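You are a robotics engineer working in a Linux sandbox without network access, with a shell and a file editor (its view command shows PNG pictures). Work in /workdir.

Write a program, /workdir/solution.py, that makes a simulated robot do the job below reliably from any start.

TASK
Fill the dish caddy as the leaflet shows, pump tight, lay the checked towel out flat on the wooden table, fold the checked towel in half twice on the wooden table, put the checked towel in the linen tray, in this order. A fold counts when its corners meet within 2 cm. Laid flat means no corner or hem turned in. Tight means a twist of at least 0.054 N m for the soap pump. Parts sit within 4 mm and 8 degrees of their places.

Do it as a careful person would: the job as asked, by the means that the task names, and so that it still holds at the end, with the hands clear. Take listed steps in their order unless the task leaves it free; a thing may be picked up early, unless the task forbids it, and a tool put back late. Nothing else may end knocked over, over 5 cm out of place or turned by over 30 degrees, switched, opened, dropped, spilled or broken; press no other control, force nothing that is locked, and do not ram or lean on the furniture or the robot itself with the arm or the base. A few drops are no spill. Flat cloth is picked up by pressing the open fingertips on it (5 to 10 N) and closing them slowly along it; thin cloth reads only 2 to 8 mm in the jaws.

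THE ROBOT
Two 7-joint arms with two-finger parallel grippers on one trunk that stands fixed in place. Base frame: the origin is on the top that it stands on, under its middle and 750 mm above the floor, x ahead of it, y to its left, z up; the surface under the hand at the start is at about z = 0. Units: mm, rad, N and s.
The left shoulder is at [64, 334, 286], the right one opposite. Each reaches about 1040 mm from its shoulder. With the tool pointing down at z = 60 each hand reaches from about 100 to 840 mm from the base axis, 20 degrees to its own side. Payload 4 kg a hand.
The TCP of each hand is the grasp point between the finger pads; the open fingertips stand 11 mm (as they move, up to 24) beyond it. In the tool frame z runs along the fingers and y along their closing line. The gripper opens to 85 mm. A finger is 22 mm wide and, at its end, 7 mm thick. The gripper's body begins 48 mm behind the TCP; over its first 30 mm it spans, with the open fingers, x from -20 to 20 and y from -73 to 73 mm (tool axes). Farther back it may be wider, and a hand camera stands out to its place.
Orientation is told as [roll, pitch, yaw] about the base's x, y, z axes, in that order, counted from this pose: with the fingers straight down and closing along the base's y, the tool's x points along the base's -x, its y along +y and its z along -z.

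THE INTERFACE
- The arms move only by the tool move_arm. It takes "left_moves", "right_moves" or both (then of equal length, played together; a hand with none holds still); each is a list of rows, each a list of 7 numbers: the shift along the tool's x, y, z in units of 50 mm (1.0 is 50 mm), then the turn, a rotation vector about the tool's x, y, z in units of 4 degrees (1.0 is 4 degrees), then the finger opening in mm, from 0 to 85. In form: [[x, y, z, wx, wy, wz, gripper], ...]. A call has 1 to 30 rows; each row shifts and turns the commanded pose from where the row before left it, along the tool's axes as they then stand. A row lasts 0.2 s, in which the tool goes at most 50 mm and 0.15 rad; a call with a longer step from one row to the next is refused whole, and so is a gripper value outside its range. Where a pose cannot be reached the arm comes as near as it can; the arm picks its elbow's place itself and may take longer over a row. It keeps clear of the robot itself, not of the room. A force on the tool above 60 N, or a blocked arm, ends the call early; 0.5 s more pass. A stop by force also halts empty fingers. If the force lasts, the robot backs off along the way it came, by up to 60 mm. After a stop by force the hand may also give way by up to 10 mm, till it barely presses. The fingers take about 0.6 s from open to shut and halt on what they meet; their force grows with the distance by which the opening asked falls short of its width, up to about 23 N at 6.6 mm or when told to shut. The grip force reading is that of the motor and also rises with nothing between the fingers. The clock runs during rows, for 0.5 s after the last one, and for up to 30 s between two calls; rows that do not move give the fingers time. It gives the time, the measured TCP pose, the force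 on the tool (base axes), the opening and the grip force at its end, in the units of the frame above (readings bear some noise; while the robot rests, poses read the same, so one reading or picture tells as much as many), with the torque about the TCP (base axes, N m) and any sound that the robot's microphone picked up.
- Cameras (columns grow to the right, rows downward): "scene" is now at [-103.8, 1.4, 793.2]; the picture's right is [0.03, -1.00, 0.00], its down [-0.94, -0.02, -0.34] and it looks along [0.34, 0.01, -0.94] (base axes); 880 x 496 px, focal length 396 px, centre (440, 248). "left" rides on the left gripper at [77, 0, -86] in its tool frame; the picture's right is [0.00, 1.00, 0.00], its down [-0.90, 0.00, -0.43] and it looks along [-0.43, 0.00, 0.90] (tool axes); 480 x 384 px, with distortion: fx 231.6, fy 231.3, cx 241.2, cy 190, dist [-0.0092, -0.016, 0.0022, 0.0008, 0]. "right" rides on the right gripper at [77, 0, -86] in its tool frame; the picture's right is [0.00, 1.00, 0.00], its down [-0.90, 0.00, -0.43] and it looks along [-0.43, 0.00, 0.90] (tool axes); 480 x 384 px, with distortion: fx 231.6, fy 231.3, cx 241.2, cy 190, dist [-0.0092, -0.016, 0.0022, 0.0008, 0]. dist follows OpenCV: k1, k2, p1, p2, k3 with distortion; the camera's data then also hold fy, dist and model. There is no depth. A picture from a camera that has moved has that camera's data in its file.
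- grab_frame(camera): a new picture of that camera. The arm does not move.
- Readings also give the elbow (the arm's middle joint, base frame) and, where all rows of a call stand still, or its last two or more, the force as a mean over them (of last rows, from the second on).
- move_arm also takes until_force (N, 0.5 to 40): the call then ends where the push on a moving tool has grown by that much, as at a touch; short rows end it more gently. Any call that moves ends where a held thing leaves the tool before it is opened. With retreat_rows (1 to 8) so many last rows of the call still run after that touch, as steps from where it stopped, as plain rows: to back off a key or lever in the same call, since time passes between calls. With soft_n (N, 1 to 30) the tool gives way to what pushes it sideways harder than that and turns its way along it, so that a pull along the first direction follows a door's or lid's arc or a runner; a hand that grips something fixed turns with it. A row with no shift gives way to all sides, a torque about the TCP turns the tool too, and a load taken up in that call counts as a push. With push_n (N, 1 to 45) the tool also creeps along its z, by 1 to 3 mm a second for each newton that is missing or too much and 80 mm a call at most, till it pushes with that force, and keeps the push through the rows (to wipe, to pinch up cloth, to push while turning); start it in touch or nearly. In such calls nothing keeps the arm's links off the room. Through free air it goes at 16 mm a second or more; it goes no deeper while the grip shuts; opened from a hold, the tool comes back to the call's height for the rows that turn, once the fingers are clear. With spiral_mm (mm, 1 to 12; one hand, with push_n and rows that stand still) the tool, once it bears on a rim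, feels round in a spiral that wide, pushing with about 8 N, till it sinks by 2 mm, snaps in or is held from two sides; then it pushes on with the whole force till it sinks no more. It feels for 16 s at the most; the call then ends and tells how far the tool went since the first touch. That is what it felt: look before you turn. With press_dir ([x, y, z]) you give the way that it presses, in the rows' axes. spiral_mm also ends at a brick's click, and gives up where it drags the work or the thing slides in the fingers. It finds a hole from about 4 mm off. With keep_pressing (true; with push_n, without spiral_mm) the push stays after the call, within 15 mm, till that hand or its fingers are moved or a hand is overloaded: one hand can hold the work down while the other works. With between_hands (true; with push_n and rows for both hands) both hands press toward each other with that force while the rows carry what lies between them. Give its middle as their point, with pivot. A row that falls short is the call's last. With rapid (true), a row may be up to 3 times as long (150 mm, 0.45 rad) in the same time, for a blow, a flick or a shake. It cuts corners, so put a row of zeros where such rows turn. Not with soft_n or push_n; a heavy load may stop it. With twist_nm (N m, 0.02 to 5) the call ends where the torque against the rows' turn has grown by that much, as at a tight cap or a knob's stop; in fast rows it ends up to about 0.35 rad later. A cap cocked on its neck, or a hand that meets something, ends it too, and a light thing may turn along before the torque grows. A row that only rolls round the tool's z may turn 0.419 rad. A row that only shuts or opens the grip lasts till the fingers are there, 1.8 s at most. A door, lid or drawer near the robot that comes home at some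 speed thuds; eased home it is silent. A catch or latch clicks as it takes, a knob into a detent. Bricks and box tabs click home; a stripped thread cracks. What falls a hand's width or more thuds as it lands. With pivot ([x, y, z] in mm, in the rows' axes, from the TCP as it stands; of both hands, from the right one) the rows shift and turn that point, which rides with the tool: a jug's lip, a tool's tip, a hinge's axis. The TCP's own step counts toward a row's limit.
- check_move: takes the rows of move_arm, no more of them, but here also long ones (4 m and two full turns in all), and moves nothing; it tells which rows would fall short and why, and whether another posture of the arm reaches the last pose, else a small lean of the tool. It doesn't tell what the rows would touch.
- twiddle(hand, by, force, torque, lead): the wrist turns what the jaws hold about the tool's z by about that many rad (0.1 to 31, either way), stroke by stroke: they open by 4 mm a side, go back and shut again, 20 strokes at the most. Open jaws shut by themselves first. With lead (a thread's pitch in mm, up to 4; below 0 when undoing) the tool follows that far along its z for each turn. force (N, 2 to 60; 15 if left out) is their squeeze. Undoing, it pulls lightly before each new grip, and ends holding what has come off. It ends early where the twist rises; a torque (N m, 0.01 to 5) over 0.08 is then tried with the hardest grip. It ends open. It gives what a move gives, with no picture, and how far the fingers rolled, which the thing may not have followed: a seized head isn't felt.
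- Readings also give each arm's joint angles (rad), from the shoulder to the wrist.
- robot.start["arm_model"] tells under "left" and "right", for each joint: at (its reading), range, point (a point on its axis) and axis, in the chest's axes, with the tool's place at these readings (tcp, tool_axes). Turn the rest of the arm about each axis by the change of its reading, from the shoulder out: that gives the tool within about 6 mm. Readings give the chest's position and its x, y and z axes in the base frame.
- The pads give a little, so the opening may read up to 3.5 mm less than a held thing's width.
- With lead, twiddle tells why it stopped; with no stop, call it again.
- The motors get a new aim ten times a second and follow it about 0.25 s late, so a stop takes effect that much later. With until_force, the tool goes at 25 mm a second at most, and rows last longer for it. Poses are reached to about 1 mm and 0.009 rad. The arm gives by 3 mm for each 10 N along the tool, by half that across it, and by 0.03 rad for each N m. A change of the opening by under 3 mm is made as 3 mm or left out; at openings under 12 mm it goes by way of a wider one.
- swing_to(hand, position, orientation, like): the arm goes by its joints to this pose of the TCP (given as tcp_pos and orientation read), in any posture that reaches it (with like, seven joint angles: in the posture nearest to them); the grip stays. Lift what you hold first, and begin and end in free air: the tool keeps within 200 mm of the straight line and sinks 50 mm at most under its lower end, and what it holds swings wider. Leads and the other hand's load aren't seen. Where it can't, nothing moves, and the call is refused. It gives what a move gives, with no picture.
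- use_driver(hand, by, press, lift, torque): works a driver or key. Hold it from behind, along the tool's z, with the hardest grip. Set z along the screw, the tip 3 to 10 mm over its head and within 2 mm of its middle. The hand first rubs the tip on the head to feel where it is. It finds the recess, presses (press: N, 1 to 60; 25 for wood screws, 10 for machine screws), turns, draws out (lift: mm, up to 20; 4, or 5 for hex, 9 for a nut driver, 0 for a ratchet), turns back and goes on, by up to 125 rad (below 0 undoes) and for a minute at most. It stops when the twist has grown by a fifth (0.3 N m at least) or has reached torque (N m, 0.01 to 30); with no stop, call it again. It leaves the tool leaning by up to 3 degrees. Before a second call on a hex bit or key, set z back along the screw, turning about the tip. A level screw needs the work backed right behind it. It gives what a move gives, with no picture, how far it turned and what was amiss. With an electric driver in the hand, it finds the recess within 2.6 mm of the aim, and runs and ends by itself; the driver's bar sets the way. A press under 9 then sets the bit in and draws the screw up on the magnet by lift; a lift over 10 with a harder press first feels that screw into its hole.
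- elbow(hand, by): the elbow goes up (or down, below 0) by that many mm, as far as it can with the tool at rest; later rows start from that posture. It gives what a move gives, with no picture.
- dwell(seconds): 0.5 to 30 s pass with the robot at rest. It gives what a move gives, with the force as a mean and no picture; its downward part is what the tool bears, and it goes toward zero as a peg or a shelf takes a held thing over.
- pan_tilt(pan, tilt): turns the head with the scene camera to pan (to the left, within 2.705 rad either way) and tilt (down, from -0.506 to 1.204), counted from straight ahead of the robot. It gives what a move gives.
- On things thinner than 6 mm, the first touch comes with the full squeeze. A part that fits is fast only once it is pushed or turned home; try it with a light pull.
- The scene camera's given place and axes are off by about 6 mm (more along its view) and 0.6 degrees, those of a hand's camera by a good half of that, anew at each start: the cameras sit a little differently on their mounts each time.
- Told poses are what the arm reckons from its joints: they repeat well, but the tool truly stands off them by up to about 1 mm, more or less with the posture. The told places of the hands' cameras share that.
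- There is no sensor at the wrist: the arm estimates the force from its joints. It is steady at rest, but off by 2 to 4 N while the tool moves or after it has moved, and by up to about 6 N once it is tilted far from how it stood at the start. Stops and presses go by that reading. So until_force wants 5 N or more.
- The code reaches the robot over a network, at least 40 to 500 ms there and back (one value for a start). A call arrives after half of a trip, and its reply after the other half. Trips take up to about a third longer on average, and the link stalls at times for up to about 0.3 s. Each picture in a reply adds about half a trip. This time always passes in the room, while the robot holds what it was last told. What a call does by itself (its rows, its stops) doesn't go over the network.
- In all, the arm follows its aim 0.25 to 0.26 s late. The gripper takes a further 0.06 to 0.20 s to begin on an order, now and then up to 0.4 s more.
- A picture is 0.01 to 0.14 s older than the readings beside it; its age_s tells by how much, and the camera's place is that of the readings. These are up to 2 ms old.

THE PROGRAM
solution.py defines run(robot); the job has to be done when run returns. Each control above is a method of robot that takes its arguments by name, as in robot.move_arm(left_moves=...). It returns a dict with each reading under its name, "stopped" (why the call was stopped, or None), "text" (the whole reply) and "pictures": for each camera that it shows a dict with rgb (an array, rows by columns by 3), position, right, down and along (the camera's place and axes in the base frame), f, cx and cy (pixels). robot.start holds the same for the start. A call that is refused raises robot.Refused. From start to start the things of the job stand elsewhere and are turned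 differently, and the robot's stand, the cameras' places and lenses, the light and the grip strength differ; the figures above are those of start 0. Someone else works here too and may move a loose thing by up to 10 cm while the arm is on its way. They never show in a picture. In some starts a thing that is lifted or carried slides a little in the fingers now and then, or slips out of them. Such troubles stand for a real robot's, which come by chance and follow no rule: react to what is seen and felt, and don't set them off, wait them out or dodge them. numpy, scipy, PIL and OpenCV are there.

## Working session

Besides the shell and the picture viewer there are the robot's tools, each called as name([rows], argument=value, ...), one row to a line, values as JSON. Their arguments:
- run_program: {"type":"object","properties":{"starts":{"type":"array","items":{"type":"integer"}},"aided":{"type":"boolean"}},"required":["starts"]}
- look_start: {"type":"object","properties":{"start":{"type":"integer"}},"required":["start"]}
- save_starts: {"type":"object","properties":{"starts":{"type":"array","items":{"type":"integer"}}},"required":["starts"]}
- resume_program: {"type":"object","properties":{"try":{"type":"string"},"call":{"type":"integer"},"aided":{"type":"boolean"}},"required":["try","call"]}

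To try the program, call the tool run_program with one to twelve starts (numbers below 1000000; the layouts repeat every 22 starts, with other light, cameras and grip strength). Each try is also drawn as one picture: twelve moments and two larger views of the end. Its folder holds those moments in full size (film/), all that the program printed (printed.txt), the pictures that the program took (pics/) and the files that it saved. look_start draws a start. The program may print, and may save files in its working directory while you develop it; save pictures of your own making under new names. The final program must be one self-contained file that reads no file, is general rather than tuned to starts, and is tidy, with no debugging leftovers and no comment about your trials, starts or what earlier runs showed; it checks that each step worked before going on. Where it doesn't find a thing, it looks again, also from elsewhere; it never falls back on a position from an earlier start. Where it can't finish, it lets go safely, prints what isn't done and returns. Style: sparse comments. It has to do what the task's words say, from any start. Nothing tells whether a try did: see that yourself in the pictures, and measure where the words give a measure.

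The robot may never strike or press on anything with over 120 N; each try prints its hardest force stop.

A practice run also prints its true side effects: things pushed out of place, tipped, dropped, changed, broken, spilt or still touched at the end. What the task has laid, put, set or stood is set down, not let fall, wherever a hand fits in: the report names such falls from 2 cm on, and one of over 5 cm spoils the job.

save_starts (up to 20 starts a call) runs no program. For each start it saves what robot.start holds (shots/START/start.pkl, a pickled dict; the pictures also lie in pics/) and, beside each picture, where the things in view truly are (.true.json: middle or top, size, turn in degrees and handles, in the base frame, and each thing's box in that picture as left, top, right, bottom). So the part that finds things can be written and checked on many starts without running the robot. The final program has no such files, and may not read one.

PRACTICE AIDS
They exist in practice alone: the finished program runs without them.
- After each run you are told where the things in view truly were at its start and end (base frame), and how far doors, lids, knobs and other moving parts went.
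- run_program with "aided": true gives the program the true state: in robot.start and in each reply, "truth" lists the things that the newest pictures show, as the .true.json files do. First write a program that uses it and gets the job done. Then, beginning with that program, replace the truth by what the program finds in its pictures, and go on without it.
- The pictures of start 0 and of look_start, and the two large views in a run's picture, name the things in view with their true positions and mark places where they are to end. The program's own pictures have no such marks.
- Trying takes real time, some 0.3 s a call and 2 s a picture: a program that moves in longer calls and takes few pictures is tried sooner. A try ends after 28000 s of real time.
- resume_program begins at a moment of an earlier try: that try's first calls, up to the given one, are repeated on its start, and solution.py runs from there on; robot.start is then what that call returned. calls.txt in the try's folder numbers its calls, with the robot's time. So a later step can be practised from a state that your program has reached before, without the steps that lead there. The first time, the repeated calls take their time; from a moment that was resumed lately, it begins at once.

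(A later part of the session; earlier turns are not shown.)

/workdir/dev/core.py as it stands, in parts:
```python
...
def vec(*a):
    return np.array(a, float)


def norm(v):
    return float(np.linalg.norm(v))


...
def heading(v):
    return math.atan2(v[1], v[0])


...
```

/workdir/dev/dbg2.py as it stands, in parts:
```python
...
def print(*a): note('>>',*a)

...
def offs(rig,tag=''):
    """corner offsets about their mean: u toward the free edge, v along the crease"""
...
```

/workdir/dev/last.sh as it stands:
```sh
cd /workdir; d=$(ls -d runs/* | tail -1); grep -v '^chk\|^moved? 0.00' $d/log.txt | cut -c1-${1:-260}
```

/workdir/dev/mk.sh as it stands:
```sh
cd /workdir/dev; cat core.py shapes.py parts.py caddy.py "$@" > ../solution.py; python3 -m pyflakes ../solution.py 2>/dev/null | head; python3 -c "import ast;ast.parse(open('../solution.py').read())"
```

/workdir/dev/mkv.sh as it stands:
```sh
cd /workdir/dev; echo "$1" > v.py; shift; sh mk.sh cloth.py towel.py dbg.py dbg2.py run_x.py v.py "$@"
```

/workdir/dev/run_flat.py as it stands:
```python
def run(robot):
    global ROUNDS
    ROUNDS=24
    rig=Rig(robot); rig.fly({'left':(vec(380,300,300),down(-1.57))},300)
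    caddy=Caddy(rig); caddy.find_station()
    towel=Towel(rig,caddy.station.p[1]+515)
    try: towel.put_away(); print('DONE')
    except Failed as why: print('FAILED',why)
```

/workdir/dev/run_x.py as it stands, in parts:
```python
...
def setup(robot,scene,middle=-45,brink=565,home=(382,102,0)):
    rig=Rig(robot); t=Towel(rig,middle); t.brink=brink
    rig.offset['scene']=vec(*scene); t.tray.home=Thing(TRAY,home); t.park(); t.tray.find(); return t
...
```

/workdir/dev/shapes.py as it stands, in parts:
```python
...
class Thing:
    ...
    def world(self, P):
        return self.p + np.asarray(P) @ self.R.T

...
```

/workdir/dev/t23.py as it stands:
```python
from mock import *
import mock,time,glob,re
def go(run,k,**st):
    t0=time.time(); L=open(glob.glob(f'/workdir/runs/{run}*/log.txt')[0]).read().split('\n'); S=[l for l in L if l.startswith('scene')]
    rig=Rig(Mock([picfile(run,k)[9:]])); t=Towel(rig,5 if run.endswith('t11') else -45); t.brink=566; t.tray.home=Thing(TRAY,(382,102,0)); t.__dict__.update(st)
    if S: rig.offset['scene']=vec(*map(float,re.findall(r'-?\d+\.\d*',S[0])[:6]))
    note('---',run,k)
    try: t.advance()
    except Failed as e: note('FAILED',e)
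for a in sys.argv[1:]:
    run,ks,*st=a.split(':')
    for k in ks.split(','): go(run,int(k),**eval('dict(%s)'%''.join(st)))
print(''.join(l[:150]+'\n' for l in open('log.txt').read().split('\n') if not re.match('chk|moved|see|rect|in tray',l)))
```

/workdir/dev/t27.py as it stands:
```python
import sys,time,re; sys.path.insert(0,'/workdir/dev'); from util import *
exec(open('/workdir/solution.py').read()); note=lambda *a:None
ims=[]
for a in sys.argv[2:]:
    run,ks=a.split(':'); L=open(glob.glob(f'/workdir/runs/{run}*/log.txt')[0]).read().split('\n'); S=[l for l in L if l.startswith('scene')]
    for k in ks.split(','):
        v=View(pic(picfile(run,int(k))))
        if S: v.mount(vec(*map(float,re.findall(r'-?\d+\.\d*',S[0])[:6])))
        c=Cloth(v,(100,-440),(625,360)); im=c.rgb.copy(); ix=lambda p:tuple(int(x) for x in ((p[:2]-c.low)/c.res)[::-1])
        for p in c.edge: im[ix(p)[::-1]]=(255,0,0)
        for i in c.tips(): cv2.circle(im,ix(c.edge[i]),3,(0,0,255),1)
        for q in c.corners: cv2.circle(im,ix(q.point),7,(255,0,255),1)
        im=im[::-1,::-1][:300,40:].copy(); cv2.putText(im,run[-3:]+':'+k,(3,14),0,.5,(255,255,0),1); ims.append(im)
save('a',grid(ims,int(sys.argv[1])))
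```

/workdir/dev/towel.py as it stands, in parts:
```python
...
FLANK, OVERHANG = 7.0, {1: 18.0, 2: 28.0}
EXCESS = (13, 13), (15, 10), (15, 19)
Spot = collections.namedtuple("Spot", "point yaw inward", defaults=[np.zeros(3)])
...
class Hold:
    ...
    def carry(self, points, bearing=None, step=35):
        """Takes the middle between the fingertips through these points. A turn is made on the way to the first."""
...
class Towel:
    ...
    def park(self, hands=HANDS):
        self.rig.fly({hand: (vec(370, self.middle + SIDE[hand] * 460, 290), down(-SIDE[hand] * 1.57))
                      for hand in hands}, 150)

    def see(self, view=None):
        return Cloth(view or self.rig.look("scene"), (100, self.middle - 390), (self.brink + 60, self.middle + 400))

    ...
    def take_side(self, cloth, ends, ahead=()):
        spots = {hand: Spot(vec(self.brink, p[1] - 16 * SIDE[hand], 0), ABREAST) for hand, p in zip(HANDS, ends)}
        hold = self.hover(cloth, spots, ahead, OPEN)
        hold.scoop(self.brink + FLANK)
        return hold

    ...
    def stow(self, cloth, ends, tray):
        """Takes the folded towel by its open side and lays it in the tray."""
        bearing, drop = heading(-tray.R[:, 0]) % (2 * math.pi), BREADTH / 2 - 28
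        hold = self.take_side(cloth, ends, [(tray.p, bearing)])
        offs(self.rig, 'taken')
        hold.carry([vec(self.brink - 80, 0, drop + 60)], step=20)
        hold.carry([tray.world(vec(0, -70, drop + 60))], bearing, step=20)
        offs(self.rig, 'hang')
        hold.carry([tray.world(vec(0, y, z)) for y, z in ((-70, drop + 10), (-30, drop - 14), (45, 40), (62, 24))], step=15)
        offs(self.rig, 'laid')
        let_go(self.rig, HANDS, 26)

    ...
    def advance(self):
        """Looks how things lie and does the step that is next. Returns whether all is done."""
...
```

```bash
cd /workdir/dev; sed -i "s/^print(''.join/sys.stdout.write(''.join/" t23.py; grep -v '^chk\|^moved\|^see\|^rect\|^in tray' ../out/log.txt | cut -c1-130
```

```text
--- 085_start0 77
>> spread #3
pinch #10 l[510.  86.] y-132 w2.3/0.3 r[ 282. -254.] y57 w2.3/0.0
stretched 551
--- 085_start0 168
>> spread #21
pinch #28 l[504.  73.] y-122 w2.3/0.3 r[ 307. -309.] y67 w2.3/0.0
stretched 551
--- 085_start0 191
>> spread #39
pinch #46 l[294. 161.] y-71 w2.3/0.3 r[ 529. -245.] y129 w2.3/0.0
stretched 551
--- 085_start0 232
>> spread #78
pinch #85 l[505.  62.] y-128 w2.3/0.3 r[ 294. -313.] y68 w2.3/0.0
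stretched 551
--- 085_start3 57
>> spread #96
pinch #103 l[371. 187.] y-100 w2.3/0.3 r[ 344. -234.] y72 w2.3/0.0
stretched 551
--- 085_start3 79
>> spread #114
pinch #121 l[382. 203.] y-90 w2.3/0.3 r[ 509. -189.] y110 w2.3/0.0
stretched 551
--- 085_start3 103
>> spread #132
pinch #139 l[237. 181.] y-70 w2.3/0.3 r[ 244. -220.] y69 w2.3/0.0
stretched 551
--- 085_start3 125
>> lay_out #150
pinch #157 l[392. 196.] y191 w2.3/0.3 r[ 518. -218.] y200 w2.3/0.0
--- 085_start3 144
>> smooth #167
--- 085_start3 159
>> smooth #177
--- 085_start3 262
>> spread #187
pinch #194 l[308. 217.] y-93 w2.3/0.3 r[ 287. -313.] y79 w2.3/0.0
stretched 551
--- 085_start3 286
>> lay_out #205
pinch #212 l[515. 173.] y186 w2.3/0.3 r[ 509. -267.] y179 w2.3/0.0
--- 085_start3 343
>> skim #222
--- 085_start3 343
>> spread #234
pinch #241 l[533. 177.] y-107 w2.3/0.3 r[ 535. -257.] y107 w2.3/0.0
stretched 551
--- 085_start19 86
>> spread #267
pinch #274 l[404. 213.] y-101 w2.3/0.3 r[ 511. -158.] y113 w2.3/0.0
stretched 551
--- 085_start19 125
>> skim #285
--- 085_start11 74
>> spread #297
pinch #304 l[338. 228.] y-56 w2.3/0.3 r[ 493. -110.] y114 w2.3/0.0
stretched 551
--- 085_start11 96
>> lay_out #315
pinch #322 l[478. 253.] y184 w2.3/0.3 r[ 517. -177.] y172 w2.3/0.0
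--- 087 -2
>> skim #332
--- 085_start3 177
loose flaws [array([206. , 111.7,   2. ])]
>> push_out #344
--- 085_start19 207
loose flaws [array([ 262.9, -122.3,    2. ])]
>> push_out #355
>> --- 085_start0 77
>> spread #3
pinch #10 l[510.  86.] y-132 w2.3/0.3 r[ 282. -254.] y57 w2.3/0.0
stretched 551
--- 085_start0 168
>> spread #21
pinch #28 l[504.  73.] y-122 w2.3/0.3 r[ 307. -309.] y67 w2.3/0.0
stretched 551
--- 085_start0 191
>> spread #39
pinch #46 l[294. 161.] y-71 w2.3/0.3 r[ 529. -245.] y129 w2.3/0.0
stretched 551
--- 085_start0 232
>> spread #78
pinch #85 l[505.  62.] y-128 w2.3/0.3 r[ 294. -313.] y68 w2.3/0.0
stretched 551
--- 085_start3 57
>> spread #96
pinch #103 l[371. 187.] y-100 w2.3/0.3 r[ 344. -234.] y72 w2.3/0.0
stretched 551
--- 085_start3 79
>> spread #114
pinch #121 l[382. 203.] y-90 w2.3/0.3 r[ 509. -189.] y110 w2.3/0.0
stretched 551
--- 085_start3 103
>> spread #132
pinch #139 l[237. 181.] y-70 w2.3/0.3 r[ 244. -220.] y69 w2.3/0.0
stretched 551
--- 085_start3 125
>> lay_out #150
pinch #157 l[392. 196.] y191 w2.3/0.3 r[ 518. -218.] y200 w2.3/0.0
--- 085_start3 144
>> smooth #167
--- 085_start3 159
>> smooth #177
--- 085_start3 262
>> spread #187
pinch #194 l[308. 217.] y-93 w2.3/0.3 r[ 287. -313.] y79 w2.3/0.0
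stretched 551
--- 085_start3 286
>> lay_out #205
pinch #212 l[515. 173.] y186 w2.3/0.3 r[ 509. -267.] y179 w2.3/0.0
--- 085_start3 343
>> skim #222
--- 085_start3 343
>> spread #234
pinch #241 l[533. 177.] y-107 w2.3/0.3 r[ 535. -257.] y107 w2.3/0.0
stretched 551
--- 085_start19 86
>> spread #267
pinch #274 l[404. 213.] y-101 w2.3/0.3 r[ 511. -158.] y113 w2.3/0.0
stretched 551
--- 085_start19 125
>> skim #285
--- 085_start11 74
>> spread #297
pinch #304 l[338. 228.] y-56 w2.3/0.3 r[ 493. -110.] y114 w2.3/0.0
stretched 551
--- 085_start11 96
>> lay_out #315
pinch #322 l[478. 253.] y184 w2.3/0.3 r[ 517. -177.] y172 w2.3/0.0
--- 087 -2
>> skim #332
--- 085_start3 177
loose flaws [array([206. , 111.7,   2. ])]
>> push_out #344
--- 085_start19 207
loose flaws [array([ 262.9, -122.3,    2. ])]
>> push_out #355
```

```bash
cd /workdir/dev; sed -i 's/^sys.stdout.write.*$//' t23.py; cat > sum.py <<'E'
import sys,glob,re,numpy as np,itertools
for d in sorted(sum([glob.glob(f'/workdir/runs/{r}*') for r in sys.argv[1:]],[])):
    print('==',d.split('/')[-1]); st='';out=[];prev=''
    for l in open(d+'/log.txt'):
        l=l.strip()
        if l.startswith('see'):
            m=re.match(r'see #(\d+) t(\d+) a([\d.]+) (\[.*?\])( TRUE (\[\[.*?\]\]) ([\d.]+) ([\d.]+))?( GAPS.*)?$',l)
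            n=len(eval(m[4])); st=f'a{m[3][1:] if m[3][0]=="0" else m[3]} c{n}'; a=float(m[3]); C=np.array(eval(m[6])) if m[6] else None; t=m[2]; rect=''
            if C is not None:
                D=sorted(round(float(np.linalg.norm(a-b))) for a,b in itertools.combinations(C,2))
                if a>.93: st+=f' d{D[0]-330},{D[1]-330},{D[2]-495},{D[3]-495} z{C[:,2].max()}'
                elif D[5]<90 or D[1]<45 and a>.45:
                    m0=C.mean(0) if D[5]<90 else None
                    st+=f' G{D[5]} x{(C-m0)[:,0].round().astype(int).tolist()} y{(C-m0)[:,1].round().astype(int).tolist()} z{C[:,2].tolist()}' if D[5]<90 else f' G{D[0]},{D[1]} {C.tolist()}'
        elif l.startswith('rect'): rect=' R'+','.join(str(round(float(x))) for x in re.findall(r'-?\d+\.\d*',l.split(')')[1]))
        elif l.startswith('loose') and 'array' in l: st+=' LOOSE'
        elif re.match(r'>> \w+ #',l):
            w=l.split(); out.append(f"{w[1]}{w[2]}"+('' if w[1]=='slide' else f"({st.replace(', ',',')}{rect if 'G' in st or ' d' in st else ''})"))
        elif l.startswith('>>'): out.append('!'+l[3:].replace('towel: ','').replace('; the commanded pose is now the measured one','')[:70]+(f' t{t} ({st.replace(", ",",")})' if 'DONE' in l or 'FAILED' in l else ''))
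        elif l.startswith('SHORT'): out.append(l[:110])
    print(' '.join(out))
E
python3 sum.py 085_start19; sh mk.sh cloth.py towel.py dbg.py dbg2.py run_flat.py
```

```text
== 085_start19
slide#30 draw_out#40(a.24 c0) spread#56(a.26 c1) !stopped in row 3 (right hand): the held thing left the tool spread#68(a.26 c1) spread#86(a.54 c2) lay_out#108(a.77 c2) spread#125(a.99 c3 d-16,4,-33,-3 z7 R0,14,-13,-11,7) !the pinch missed the cloth lay_out#139(a1.00 c3 d-16,7,-32,-12 z27 R-6,12,-5,-10,7) fold_once#156(a1.01 c4 d-6,-3,-5,-1 z12 R-1,7,-5,1,5) push_out#173(a.52 c4 G10,12 [[211,114,12],[541,117,11],[546,112,1],[210,113,2]] R11,0,4,-2,3) fold_again#186(a.51 c4 G7,16 [[256,119,9],[588,122,6],[589,116,-9],[255,118,2]] R4,-3,7,-1,3) push_out#207(a.27 c2 G68 x[-10,-24,43,-10] y[4,-2,-5,2] z[3,1,10,2] R0,5,0,14,3) slide#222 stow#232(a.27 c2 G68 x[-10,-24,44,-10] y[4,-2,-5,2] z[3,1,10,2] R0,7,-1,18,3) slide#255 !DONE t511 (a.31 c1 G22 x[-3,0,3,-1] y[6,-9,-7,9] z[7,5,19,5])
```

run_program(starts=[0,3,5,7,8,21], aided=true)

```text
start 0: the program ran to its end; ended at 522 s after 244 calls; force stops 0; side effects: none; picture: runs/089_start0/film.png
truly, at the start (base frame, mm): drip cup middle [484.0, -642.0, 23.0], turned -109.0 degrees; palm brush middle [516.0, -540.0, 41.0], turned -167.0 degrees; dish sponge middle [353.0, -680.0, 32.0], turned -57.0 degrees; soap flask middle [346.0, -587.0, 57.0], turned 87.0 degrees; soap pump middle [433.0, -488.0, 20.0], turned -148.0 degrees; checked towel middle [363.0, -236.0, 21.0], its own corners [[432.0, -297.0, 1.0], [440.0, -201.0, 21.0], [220.0, -204.0, 1.0], [291.0, -288.0, 1.0]], 20% lying open; wooden table top [165.0, -230.0, 0.0], turned -90.0 degrees; towel tray top [382.0, 102.0, 4.0], turned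 89.0 degrees; linen tray middle [382.0, 102.0, 14.0], turned 89.0 degrees; caddy board middle [365.0, -560.0, 35.0], turned 90.0 degrees; dish caddy middle [260.0, -560.0, 22.0], turned 90.0 degrees
truly, at the end (base frame, mm): drip cup middle [484.0, -642.0, 23.0], turned -109.0 degrees; palm brush middle [516.0, -540.0, 41.0], turned -167.0 degrees; dish sponge middle [353.0, -680.0, 32.0], turned -57.0 degrees; soap flask middle [346.0, -587.0, 57.0], turned 87.0 degrees; soap pump middle [433.0, -488.0, 20.0], turned -148.0 degrees; checked towel middle [378.0, 126.0, 8.0], its own corners [[259.0, 65.0, 10.0], [259.0, 44.0, 5.0], [257.0, 37.0, 7.0], [257.0, 53.0, 8.0]], 25% lying open; wooden table top [165.0, -230.0, 0.0], turned -90.0 degrees; towel tray top [380.0, 102.0, 4.0], turned 89.0 degrees; caddy board middle [365.0, -560.0, 35.0], turned 90.0 degrees; dish caddy middle [260.0, -560.0, 22.0], turned 90.0 degrees; caddy leaflet middle [35.0, -664.0, 133.0], turned 89.0 degrees; linen tray middle [380.0, 102.0, 14.0], turned 89.0 degrees

start 3: the program ran to its end; ended at 788 s after 398 calls; force stops 0; side effects: towel tray was pushed out of place; picture: runs/089_start3/film.png
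truly, at the start (base frame, mm): drip cup middle [534.0, -581.0, 21.0], turned 169.0 degrees; palm brush middle [490.0, -471.0, 41.0], turned 161.0 degrees; dish sponge middle [383.0, -666.0, 34.0], turned -89.0 degrees; soap flask middle [347.0, -552.0, 57.0], turned -79.0 degrees; soap pump middle [364.0, -459.0, 20.0], turned -35.0 degrees; checked towel middle [300.0, -263.0, 20.0], its own corners [[348.0, -368.0, 1.0], [397.0, -266.0, 5.0], [168.0, -212.0, 1.0], [266.0, -254.0, 15.0]], 23% lying open; wooden table top [165.0, -230.0, 0.0], turned -90.0 degrees; towel tray top [306.0, 130.0, 4.0], turned 64.0 degrees; caddy leaflet middle [38.0, -662.0, 133.0], turned 101.0 degrees; dish caddy middle [260.0, -560.0, 22.0], turned 90.0 degrees; caddy board middle [365.0, -560.0, 35.0], turned 90.0 degrees; linen tray middle [306.0, 130.0, 14.0], turned 64.0 degrees
truly, at the end (base frame, mm): drip cup middle [534.0, -581.0, 21.0], turned 169.0 degrees; palm brush middle [490.0, -471.0, 41.0], turned 161.0 degrees; soap flask middle [347.0, -552.0, 57.0], turned -79.0 degrees; soap pump middle [364.0, -459.0, 20.0], turned -35.0 degrees; checked towel middle [430.0, -107.0, 1.0], its own corners [[588.0, 134.0, -1.0], [254.0, 132.0, 1.0], [293.0, -356.0, 10.0], [602.0, -334.0, -30.0]], 93% lying open; wooden table top [165.0, -230.0, 0.0], turned -90.0 degrees; towel tray top [385.0, 370.0, 4.0], turned 90.0 degrees; caddy board middle [365.0, -560.0, 35.0], turned 90.0 degrees; dish caddy middle [260.0, -560.0, 22.0], turned 90.0 degrees

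start 5: the program ran to its end; ended at 487 s after 242 calls; force stops 0; side effects: none; picture: runs/089_start5/film.png
truly, at the start (base frame, mm): drip cup middle [518.0, -598.0, 23.0], turned 10.0 degrees; palm brush middle [374.0, -434.0, 38.0], turned -81.0 degrees; dish sponge middle [348.0, -629.0, 34.0], turned 154.0 degrees; soap flask middle [357.0, -543.0, 57.0], turned -165.0 degrees; soap pump middle [491.0, -421.0, 9.0], turned 72.0 degrees; checked towel middle [288.0, -255.0, 18.0], its own corners [[342.0, -347.0, 1.0], [378.0, -260.0, 1.0], [159.0, -184.0, 1.0], [141.0, -191.0, 1.0]], 23% lying open; wooden table top [165.0, -230.0, 0.0], turned -90.0 degrees; towel tray top [348.0, 69.0, 4.0], turned 97.0 degrees; caddy board middle [365.0, -560.0, 35.0], turned 90.0 degrees; dish caddy middle [260.0, -560.0, 22.0], turned 90.0 degrees; linen tray middle [348.0, 69.0, 14.0], turned 97.0 degrees
truly, at the end (base frame, mm): drip cup middle [518.0, -598.0, 23.0], turned 10.0 degrees; palm brush middle [374.0, -434.0, 38.0], turned -81.0 degrees; dish sponge middle [348.0, -629.0, 34.0], turned 154.0 degrees; soap flask middle [357.0, -543.0, 57.0], turned -165.0 degrees; soap pump middle [491.0, -421.0, 9.0], turned 72.0 degrees; checked towel middle [340.0, 91.0, 8.0], its own corners [[231.0, -4.0, 6.0], [229.0, -4.0, 7.0], [227.0, 2.0, 10.0], [232.0, 11.0, 5.0]], 26% lying open; wooden table top [165.0, -230.0, 0.0], turned -90.0 degrees; towel tray top [348.0, 67.0, 4.0], turned 97.0 degrees; caddy board middle [365.0, -560.0, 35.0], turned 90.0 degrees; dish caddy middle [260.0, -560.0, 22.0], turned 90.0 degrees; caddy leaflet middle [-6.0, -654.0, 133.0], turned 96.0 degrees; linen tray middle [348.0, 67.0, 14.0],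 turned 97.0 degrees

start 7: the program ran to its end; ended at 830 s after 402 calls; force stops 0; side effects: towel tray was pushed out of place; picture: runs/089_start7/film.png
truly, at the start (base frame, mm): drip cup middle [481.0, -604.0, 23.0], turned 128.0 degrees; palm brush middle [471.0, -479.0, 41.0], turned 126.0 degrees; dish sponge middle [387.0, -635.0, 34.0], turned 90.0 degrees; soap flask middle [395.0, -549.0, 57.0], turned 123.0 degrees; soap pump middle [361.0, -460.0, 28.0], turned 107.0 degrees; checked towel middle [275.0, -228.0, 19.0], its own corners [[319.0, -322.0, 1.0], [369.0, -229.0, 22.0], [141.0, -181.0, 1.0], [156.0, -148.0, 20.0]], 22% lying open; wooden table top [165.0, -230.0, 0.0], turned -90.0 degrees; towel tray top [317.0, 117.0, 4.0], turned 115.0 degrees; caddy board middle [365.0, -560.0, 35.0], turned 90.0 degrees; dish caddy middle [260.0, -560.0, 22.0], turned 90.0 degrees; linen tray middle [317.0, 117.0, 14.0], turned 115.0 degrees
truly, at the end (base frame, mm): drip cup middle [481.0, -604.0, 23.0], turned 128.0 degrees; palm brush middle [471.0, -479.0, 41.0], turned 126.0 degrees; dish sponge middle [387.0, -635.0, 34.0], turned 90.0 degrees; soap flask middle [395.0, -549.0, 57.0], turned 123.0 degrees; soap pump middle [361.0, -460.0, 28.0], turned 107.0 degrees; checked towel middle [414.0, -61.0, 14.0], its own corners [[439.0, -88.0, 6.0], [443.0, -327.0, 6.0], [489.0, -35.0, 4.0], [414.0, 208.0, 1.0]], 42% lying open; wooden table top [165.0, -230.0, 0.0], turned -90.0 degrees; towel tray top [385.0, 371.0, 4.0], turned 90.0 degrees; linen tray middle [385.0, 371.0, 14.0], turned 90.0 degrees

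start 8: the program ran to its end; ended at 505 s after 248 calls; force stops 0; side effects: none; picture: runs/089_start8/film.png
truly, at the start (base frame, mm): drip cup middle [523.0, -605.0, 23.0], turned -4.0 degrees; palm brush middle [520.0, -497.0, 41.0], turned 97.0 degrees; dish sponge middle [374.0, -631.0, 34.0], turned 106.0 degrees; soap flask middle [453.0, -584.0, 57.0], turned -98.0 degrees; soap pump middle [368.0, -510.0, 20.0], turned -124.0 degrees; checked towel middle [293.0, -249.0, 19.0], its own corners [[351.0, -329.0, 1.0], [364.0, -235.0, 2.0], [148.0, -225.0, 1.0], [211.0, -225.0, 14.0]], 22% lying open; wooden table top [165.0, -230.0, 0.0], turned -90.0 degrees; towel tray top [337.0, 163.0, 4.0], turned 90.0 degrees; caddy board middle [365.0, -560.0, 35.0], turned 90.0 degrees; dish caddy middle [260.0, -560.0, 22.0], turned 90.0 degrees; linen tray middle [337.0, 163.0, 14.0], turned 90.0 degrees
truly, at the end (base frame, mm): drip cup middle [523.0, -605.0, 23.0], turned -4.0 degrees; palm brush middle [520.0, -497.0, 41.0], turned 97.0 degrees; dish sponge middle [374.0, -631.0, 34.0], turned 106.0 degrees; soap flask middle [453.0, -584.0, 57.0], turned -98.0 degrees; soap pump middle [368.0, -510.0, 20.0], turned -124.0 degrees; checked towel middle [335.0, 186.0, 8.0], its own corners [[212.0, 110.0, 5.0], [214.0, 101.0, 5.0], [212.0, 113.0, 9.0], [218.0, 120.0, 5.0]], 26% lying open; wooden table top [165.0, -230.0, 0.0], turned -90.0 degrees; towel tray top [336.0, 165.0, 4.0], turned 91.0 degrees; caddy board middle [365.0, -560.0, 35.0], turned 90.0 degrees; dish caddy middle [260.0, -560.0, 22.0], turned 90.0 degrees; linen tray middle [336.0, 165.0, 14.0], turned 91.0 degrees; caddy leaflet middle [-5.0, -621.0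, 133.0], turned 87.0 degrees

start 21: the program ran to its end; ended at 686 s after 328 calls; force stops 0; side effects: none; picture: runs/089_start21/film.png
truly, at the start (base frame, mm): drip cup middle [497.0, -633.0, 23.0], turned 174.0 degrees; palm brush middle [517.0, -540.0, 41.0], turned -125.0 degrees; dish sponge middle [383.0, -712.0, 14.0], turned 96.0 degrees; soap flask middle [365.0, -545.0, 57.0], turned 155.0 degrees; soap pump middle [506.0, -460.0, 18.0], turned 61.0 degrees; checked towel middle [370.0, -204.0, 19.0], its own corners [[418.0, -291.0, 1.0], [470.0, -203.0, 16.0], [243.0, -159.0, 1.0], [325.0, -187.0, 23.0]], 23% lying open; wooden table top [165.0, -230.0, 0.0], turned -90.0 degrees; towel tray top [308.0, 145.0, 4.0], turned 73.0 degrees; caddy board middle [365.0, -560.0, 35.0], turned 90.0 degrees; dish caddy middle [260.0, -560.0, 22.0], turned 90.0 degrees; linen tray middle [308.0, 145.0, 14.0], turned 73.0 degrees
truly, at the end (base frame, mm): drip cup middle [497.0, -633.0, 23.0], turned 174.0 degrees; palm brush middle [517.0, -540.0, 41.0], turned -125.0 degrees; dish sponge middle [383.0, -712.0, 14.0], turned 96.0 degrees; soap flask middle [365.0, -545.0, 57.0], turned 155.0 degrees; soap pump middle [506.0, -460.0, 18.0], turned 61.0 degrees; checked towel middle [308.0, 170.0, 8.0], its own corners [[170.0, 131.0, 5.0], [166.0, 130.0, 6.0], [169.0, 136.0, 10.0], [176.0, 143.0, 5.0]], 26% lying open; wooden table top [165.0, -230.0, 0.0], turned -90.0 degrees; towel tray top [308.0, 144.0, 4.0], turned 73.0 degrees; caddy board middle [365.0, -560.0, 35.0], turned 90.0 degrees; dish caddy middle [260.0, -560.0, 22.0], turned 90.0 degrees; linen tray middle [308.0, 144.0, 14.0], turned 73.0 degrees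; caddy leaflet middle [62.0, -686.0, 133.0], turned 88.0 degrees
```

```bash
cd /workdir; python3 dev/sum.py 089
```

```text
== 089_start0
slide#30 draw_out#40(a.21 c0) !the pinch missed the cloth draw_out#56(a.21 c0) spread#74(a.38 c0) !stopped in row 3 (left hand): the held thing left the tool spread#86(a.39 c0) lay_out#106(a.73 c3) smooth#123(a1.00 c4 d-4,5,-8,-3 z2 R-13,9,-2,-1,5) fold_once#133(a1.00 c4 d-5,6,-9,2 z2 R-5,6,-5,-2,5) push_out#151(a.51 c4 G8,11 [[544,106,2],[208,109,1],[215,117,3],[546,114,4]] R7,-2,9,-6,4) fold_again#164(a.51 c4 G10,12 [[586,111,1],[249,106,1],[256,115,3],[587,120,4]] R11,-6,8,-4,5) push_out#185(a.26 c2 G20 x[9,-8,-2,0] y[-8,0,8,0] z[8,1,2,4] LOOSE R-2,11,-2,5,3) slide#200 stow#210(a.27 c2 G20 x[10,-8,-2,0] y[-8,0,7,0] z[8,1,2,4] LOOSE R-2,17,-2,6,4) slide#233 !DONE t522 (a.33 c1 G28 x[1,1,-1,-1] y[15,-6,-13,3] z[10,5,7,8])
== 089_start21
slide#29 draw_out#39(a.23 c0) draw_out#55(a.27 c0) spread#71(a.41 c1) skim#95(a.98 c2 d-4,1,-18,-3 z9 R-22,-1,-4,5,7) skim#108(a.98 c3 d-4,1,-14,-3 z9 R-22,-1,-5,5,7) skim#121(a.98 c3 d-2,1,-13,-3 z8 R-20,-2,-5,5,6) spread#134(a.98 c3 d-2,1,-13,-3 z7 R-20,-1,-5,5,6) !stopped in row 3 (left hand): the held thing left the tool spread#153(a.42 c0) spread#176(a.82 c3) !a hand fell short of its goal lay_out#200(a.87 c3) fold_once#219(a1.01 c4 d-3,4,-6,-1 z4 R-8,7,-4,1,4) push_out#236(a.51 c4 G6,9 [[213,115,2],[543,116,6],[548,110,1],[212,109,1]] R8,-2,2,-2,3) fold_again#248(a.51 c4 G7,12 [[257,120,2],[588,122,3],[592,116,-6],[256,113,1]] R2,-3,5,-3,6) push_out#269(a.26 c4 G10 x[0,-1,2,-1] y[2,5,-1,-5] z[2,4,8,1] R1,4,0,1,2) slide#284 stow#294(a.26 c4 G11 x[0,-1,3,-1] y[2,6,-2,-6] z[3,4,8,1] R0,7,-1,1,2) slide#317 !DONE t685 (a.32 c1 G16 x[0,-4,-1,6] y[-4,-5,1,8] z[5,6,10,5])
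== 089_start3
slide#29 draw_out#39(a.23 c0) spread#56(a.35 c1) lay_out#74(a.59 c2) fold_once#91(a1.00 c4 d-6,1,-7,1 z11 R-6,-5,-2,9,6) push_out#108(a.51 c4 G8,12 [[547,106,1],[214,112,1],[209,118,2],[544,118,1]] R7,0,6,-1,3) fold_again#121(a.51 c4 G8,15 [[589,113,-8],[258,114,1],[253,120,2],[588,125,1]] R7,0,8,-3,3) push_out#142(a.26 c4 G13 x[0,4,1,-4] y[-6,-2,6,2] z[8,1,2,5] R-1,0,1,6,2) slide#157 stow#167(a.26 c4 G14 x[0,4,1,-4] y[-7,-1,6,3] z[8,1,2,5] R-1,0,1,8,3) slide#190 draw_out#200(a.31 c4 G14 x[4,4,-5,-3] y[2,4,0,-6] z[11,5,6,9] R30,11,22,22,6) slide#216 draw_out#226(a.13 c1 G71 x[-17,25,6,-15] y[-16,38,-8,-14] z[23,3,1,16]) draw_out#242(a.23 c1) spread#258(a.41 c1) spread#278(a.56 c2) spread#298(a.56 c2) skim#321(a.88 c2) skim#336(a.88 c2) skim#348(a.88 c2) lay_out#360(a.88 c2) skim#377(a.97 c2 d-13,-6,-36,-3 z9 R-3,1,-26,0,9) skim#389(a.95 c3 d-13,4,-43,-5 z10 R-4,-24,-30,14,11) !FAILED the towel could not be put away t770 (a.95 c3 d-13,4,-43,-5 z10)
== 089_start5
slide#29 draw_out#39(a.24 c0) spread#56(a.29 c1) spread#76(a.46 c1) spread#96(a.43 c1) lay_out#118(a.83 c3) fold_once#135(a1.01 c4 d-3,-2,-14,0 z1 R2,3,-9,1,6) push_out#152(a.51 c4 G6,7 [[211,115,3],[542,113,5],[545,108,1],[210,109,2]] R5,2,10,-4,4) fold_again#164(a.51 c4 G6,9 [[257,120,2],[588,120,2],[590,115,-5],[255,114,2]] R5,1,6,-6,6) push_out#185(a.26 c4 G9 x[-1,0,4,-3] y[2,4,-2,-3] z[2,3,7,2] R1,4,1,6,2) slide#198 stow#208(a.26 c4 G8 x[-2,0,4,-2] y[2,4,-2,-3] z[2,3,7,2] R0,8,0,5,3) slide#232 !DONE t487 (a.31 c2 G15 x[1,-1,-3,2] y[-5,-5,1,10] z[6,7,10,5])
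== 089_start7
slide#29 draw_out#40(a.22 c0) spread#57(a.30 c1) draw_out#75(a.58 c2) !the pinch missed the cloth draw_out#92(a.57 c3) spread#108(a.34 c0) draw_out#126(a.54 c2) spread#143(a.47 c1) spread#164(a.54 c2) lay_out#188(a.87 c2) skim#205(a.97 c2 d-20,-4,-33,-3 z4 R-6,7,-21,-9,9) skim#218(a.97 c3 d-20,-2,-26,-3 z3 R-8,6,-14,-8,9) skim#230(a.97 c3 d-19,-2,-26,-3 z3 R-8,6,-14,-8,8) lay_out#242(a.91 c4) !stopped in row 2 (left hand): the held thing left the tool skim#255(a.90 c3) skim#267(a.90 c4) skim#279(a.91 c4) lay_out#291(a.91 c4) lay_out#308(a.96 c4 d-57,4,-8,-6 z6 R-6,18,-30,-21,13) skim#327(a.98 c3 d-23,-4,-14,-5 z6 R-11,9,-19,-1,9) skim#339(a.99 c4 d-11,-4,-12,-5 z7 R-12,9,-14,0,10) skim#351(a.99 c4 d-11,-4,-12,-5 z7 R-12,9,-14,0,10) spread#363(a.99 c4 d-11,-4,-12,-5 z7 R-12,9,-14,-1,10) draw_out#388(a.91 c3) !FAILED the towel could not be put away t794 (a.91 c3)
== 089_start8
slide#29 draw_out#39(a.22 c0) spread#55(a.34 c0) spread#77(a.56 c2) lay_out#99(a.88 c3) skim#116(a1.01 c4 d-5,1,-9,-3 z8 R-2,9,-4,2,9) fold_once#128(a1.01 c4 d-2,1,-8,-3 z1 R-1,9,-4,3,8) push_out#145(a.51 c4 G4,7 [[212,112,3],[545,116,3],[546,109,1],[212,108,3]] R4,0,10,-1,3) push_out#158(a.51 c4 G4,7 [[255,118,3],[589,120,2],[590,114,-1],[255,114,3]] R1,0,11,-2,3) fold_again#170(a.51 c4 G4,8 [[260,121,3],[594,119,0],[595,112,-3],[260,117,3]] R9,-2,-1,-1,4) push_out#191(a.26 c4 G13 x[1,-6,4,0] y[1,3,0,-3] z[3,4,11,3] R-1,6,2,5,2) slide#204 stow#214(a.26 c4 G13 x[1,-5,5,0] y[1,3,0,-4] z[3,3,11,3] R0,9,1,3,3) slide#238 !DONE t504 (a.32 c1 G19 x[-2,0,-2,4] y[-1,-10,2,9] z[5,5,9,5])
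```

```bash
cd /workdir/dev; grep -h '^scene\|^brink' ../runs/089_start{5,8,21,7,3}/log.txt | cut -c1-50; python3 - <<'E'
s=open('towel.py').read()
a=s.index("        bearing, drop = heading(-tray.R"); b=s.index("        offs(self.rig, 'laid')")
s=s[:a]+'''        bearing = heading(-tray.R[:, 0]) % (2 * math.pi)
        hold = self.take_side(cloth, ends, [(tray.p, bearing)])
        offs(self.rig, 'taken')
        hold.carry([vec(self.brink - 80, 0, 196)], step=20)
        hold.carry([tray.world(vec(0, PATH[0][0], 196))], bearing, step=20)
        offs(self.rig, 'hang')
        hold.carry([tray.world(vec(0, y, z)) for y, z in PATH], step=15)
'''+s[b:]
s=s.replace("EXCESS = (13","PATH = (-150, 150), (-60, 128), (15, 80), (55, 40), (72, 24)\nEXCESS = (13")
open('towel.py','w').write(s)
E
cat >> run_x.py <<'E'
def again(robot,run,**k):
    L=open('/workdir/runs/'+run+'/log.txt').read() if 0 else None
E
sed -i '/^def again/,$d' run_x.py
cat > e11.py <<'E'
def run(robot):
    t=setup(robot,SC); t.folds=2; t.advance(); t.park(); t.see(); offs(t.rig,'end')
E
sh mkv.sh "SC=$(grep -h '^scene' ../runs/089_start5/log.txt | sed 's/ right.*//;s/scene *\[ */(/;s/ *\]/)/;s/  */,/g')" e11.py; cat v.py
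```

```text
scene [-1.2  1.1  9.6 -5.6 -1.8 -1.5] right [-1.3 
brink 566.0
scene [-1.5 -3.2  1.8  5.4 -0.9  3.1] right [ 0.  
brink 568.0
scene [-0.3  2.  -7.  -0.9  0.1 -2.8] right [ 3.6 
brink 564.0
scene [-4.6  1.8  1.4 -6.  -9.4  1.7] right [ 0.6 
brink 566.0
scene [ 1.2 -0.5 -4.2  4.5  6.2 -1.3] right [-1.2 
brink 564.0
SC=(-1.2,1.1,9.6,-5.6,-1.8,-1.5)
```

resume_program(try="089_start5", call=208, aided=true)

```text
start 5: the program ran to its end; ended at 466 s after 29 calls; force stops 0; side effects: towel tray was pushed out of place; picture: runs/090_start5/film.png
truly, at the start (base frame, mm): drip cup middle [518.0, -598.0, 23.0], turned 10.0 degrees; palm brush middle [374.0, -434.0, 38.0], turned -81.0 degrees; dish sponge middle [348.0, -629.0, 34.0], turned 154.0 degrees; soap flask middle [357.0, -543.0, 57.0], turned -165.0 degrees; soap pump middle [491.0, -421.0, 9.0], turned 72.0 degrees; checked towel middle [288.0, -255.0, 18.0], its own corners [[342.0, -347.0, 1.0], [378.0, -260.0, 1.0], [159.0, -184.0, 1.0], [141.0, -191.0, 1.0]], 23% lying open; wooden table top [165.0, -230.0, 0.0], turned -90.0 degrees; towel tray top [348.0, 69.0, 4.0], turned 97.0 degrees; caddy board middle [365.0, -560.0, 35.0], turned 90.0 degrees; dish caddy middle [260.0, -560.0, 22.0], turned 90.0 degrees; linen tray middle [348.0, 69.0, 14.0], turned 97.0 degrees
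truly, at the end (base frame, mm): drip cup middle [518.0, -598.0, 23.0], turned 10.0 degrees; palm brush middle [374.0, -434.0, 38.0], turned -81.0 degrees; dish sponge middle [348.0, -629.0, 34.0], turned 154.0 degrees; soap flask middle [357.0, -543.0, 57.0], turned -165.0 degrees; soap pump middle [491.0, -421.0, 9.0], turned 72.0 degrees; checked towel middle [404.0, 257.0, 13.0], its own corners [[464.0, 108.0, 37.0], [474.0, 119.0, 41.0], [246.0, 212.0, 6.0], [252.0, 200.0, 8.0]], 32% lying open; wooden table top [165.0, -230.0, 0.0], turned -90.0 degrees; towel tray top [366.0, 257.0, 4.0], turned 90.0 degrees; caddy board middle [365.0, -560.0, 35.0], turned 90.0 degrees; dish caddy middle [260.0, -560.0, 22.0], turned 90.0 degrees; linen tray middle [366.0, 257.0, 14.0], turned 90.0 degrees; caddy leaflet middle [-6.0, -654.0, 133.0], turned 96.0 degrees
```

```bash
cd /workdir; sh dev/last.sh | grep 'OFFS\|see\|>>'; grep OFFS runs/089_start5/log.txt; python3 dev/t27.py 4 089_start7:75,126,205,242,255,308,339,388 089_start21:95,134 089_start3:200,321
```

```text
see #4 t419 a0.26 [[432, -127], [600, -128], [601, 126], [432, 122]] TRUE [[431, 121, 2], [433, 123, 3], [436, 117, 7], [430, 116, 2]] 0.26 13.0 GAPS [3, 8, 5, 8, 8, 8]
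>> stow #4
OFFS taken u [ 2  0 -5  3] v [ 1  3  0 -4] z [2 3 6 2] max 10 top 76.0
OFFS hang u [ 15  11   7 -32] v [-112 -127  122  116] z [ 1  1 80 59] max 261 top 228.0
OFFS laid u [-105 -115  113  107] v [ 52  41 -54 -40] z [35 39  6  7] max 249 top 55.0
see #28 t466 a0.33 [[249, 198]] TRUE [[464, 108, 37], [474, 119, 41], [246, 212, 6], [252, 200, 8]] 0.32 41.0 GAPS [15, 14]
OFFS end u [-105 -115  113  107] v [ 52  41 -52 -40] z [37 41  6  8] max 249 top 41.0
OFFS taken u [ 2  0 -5  3] v [ 1  4  0 -4] z [2 2 6 1] max 10 top 76.0
OFFS hang u [  1   3  21 -25] v [-1 -1  4 -3] z [60 67 82 63] max 50 top 226.0
OFFS laid u [ 5  6 -1 -9] v [-1  1  3 -3] z [ 6  7 10  5] max 16 top 57.0
```

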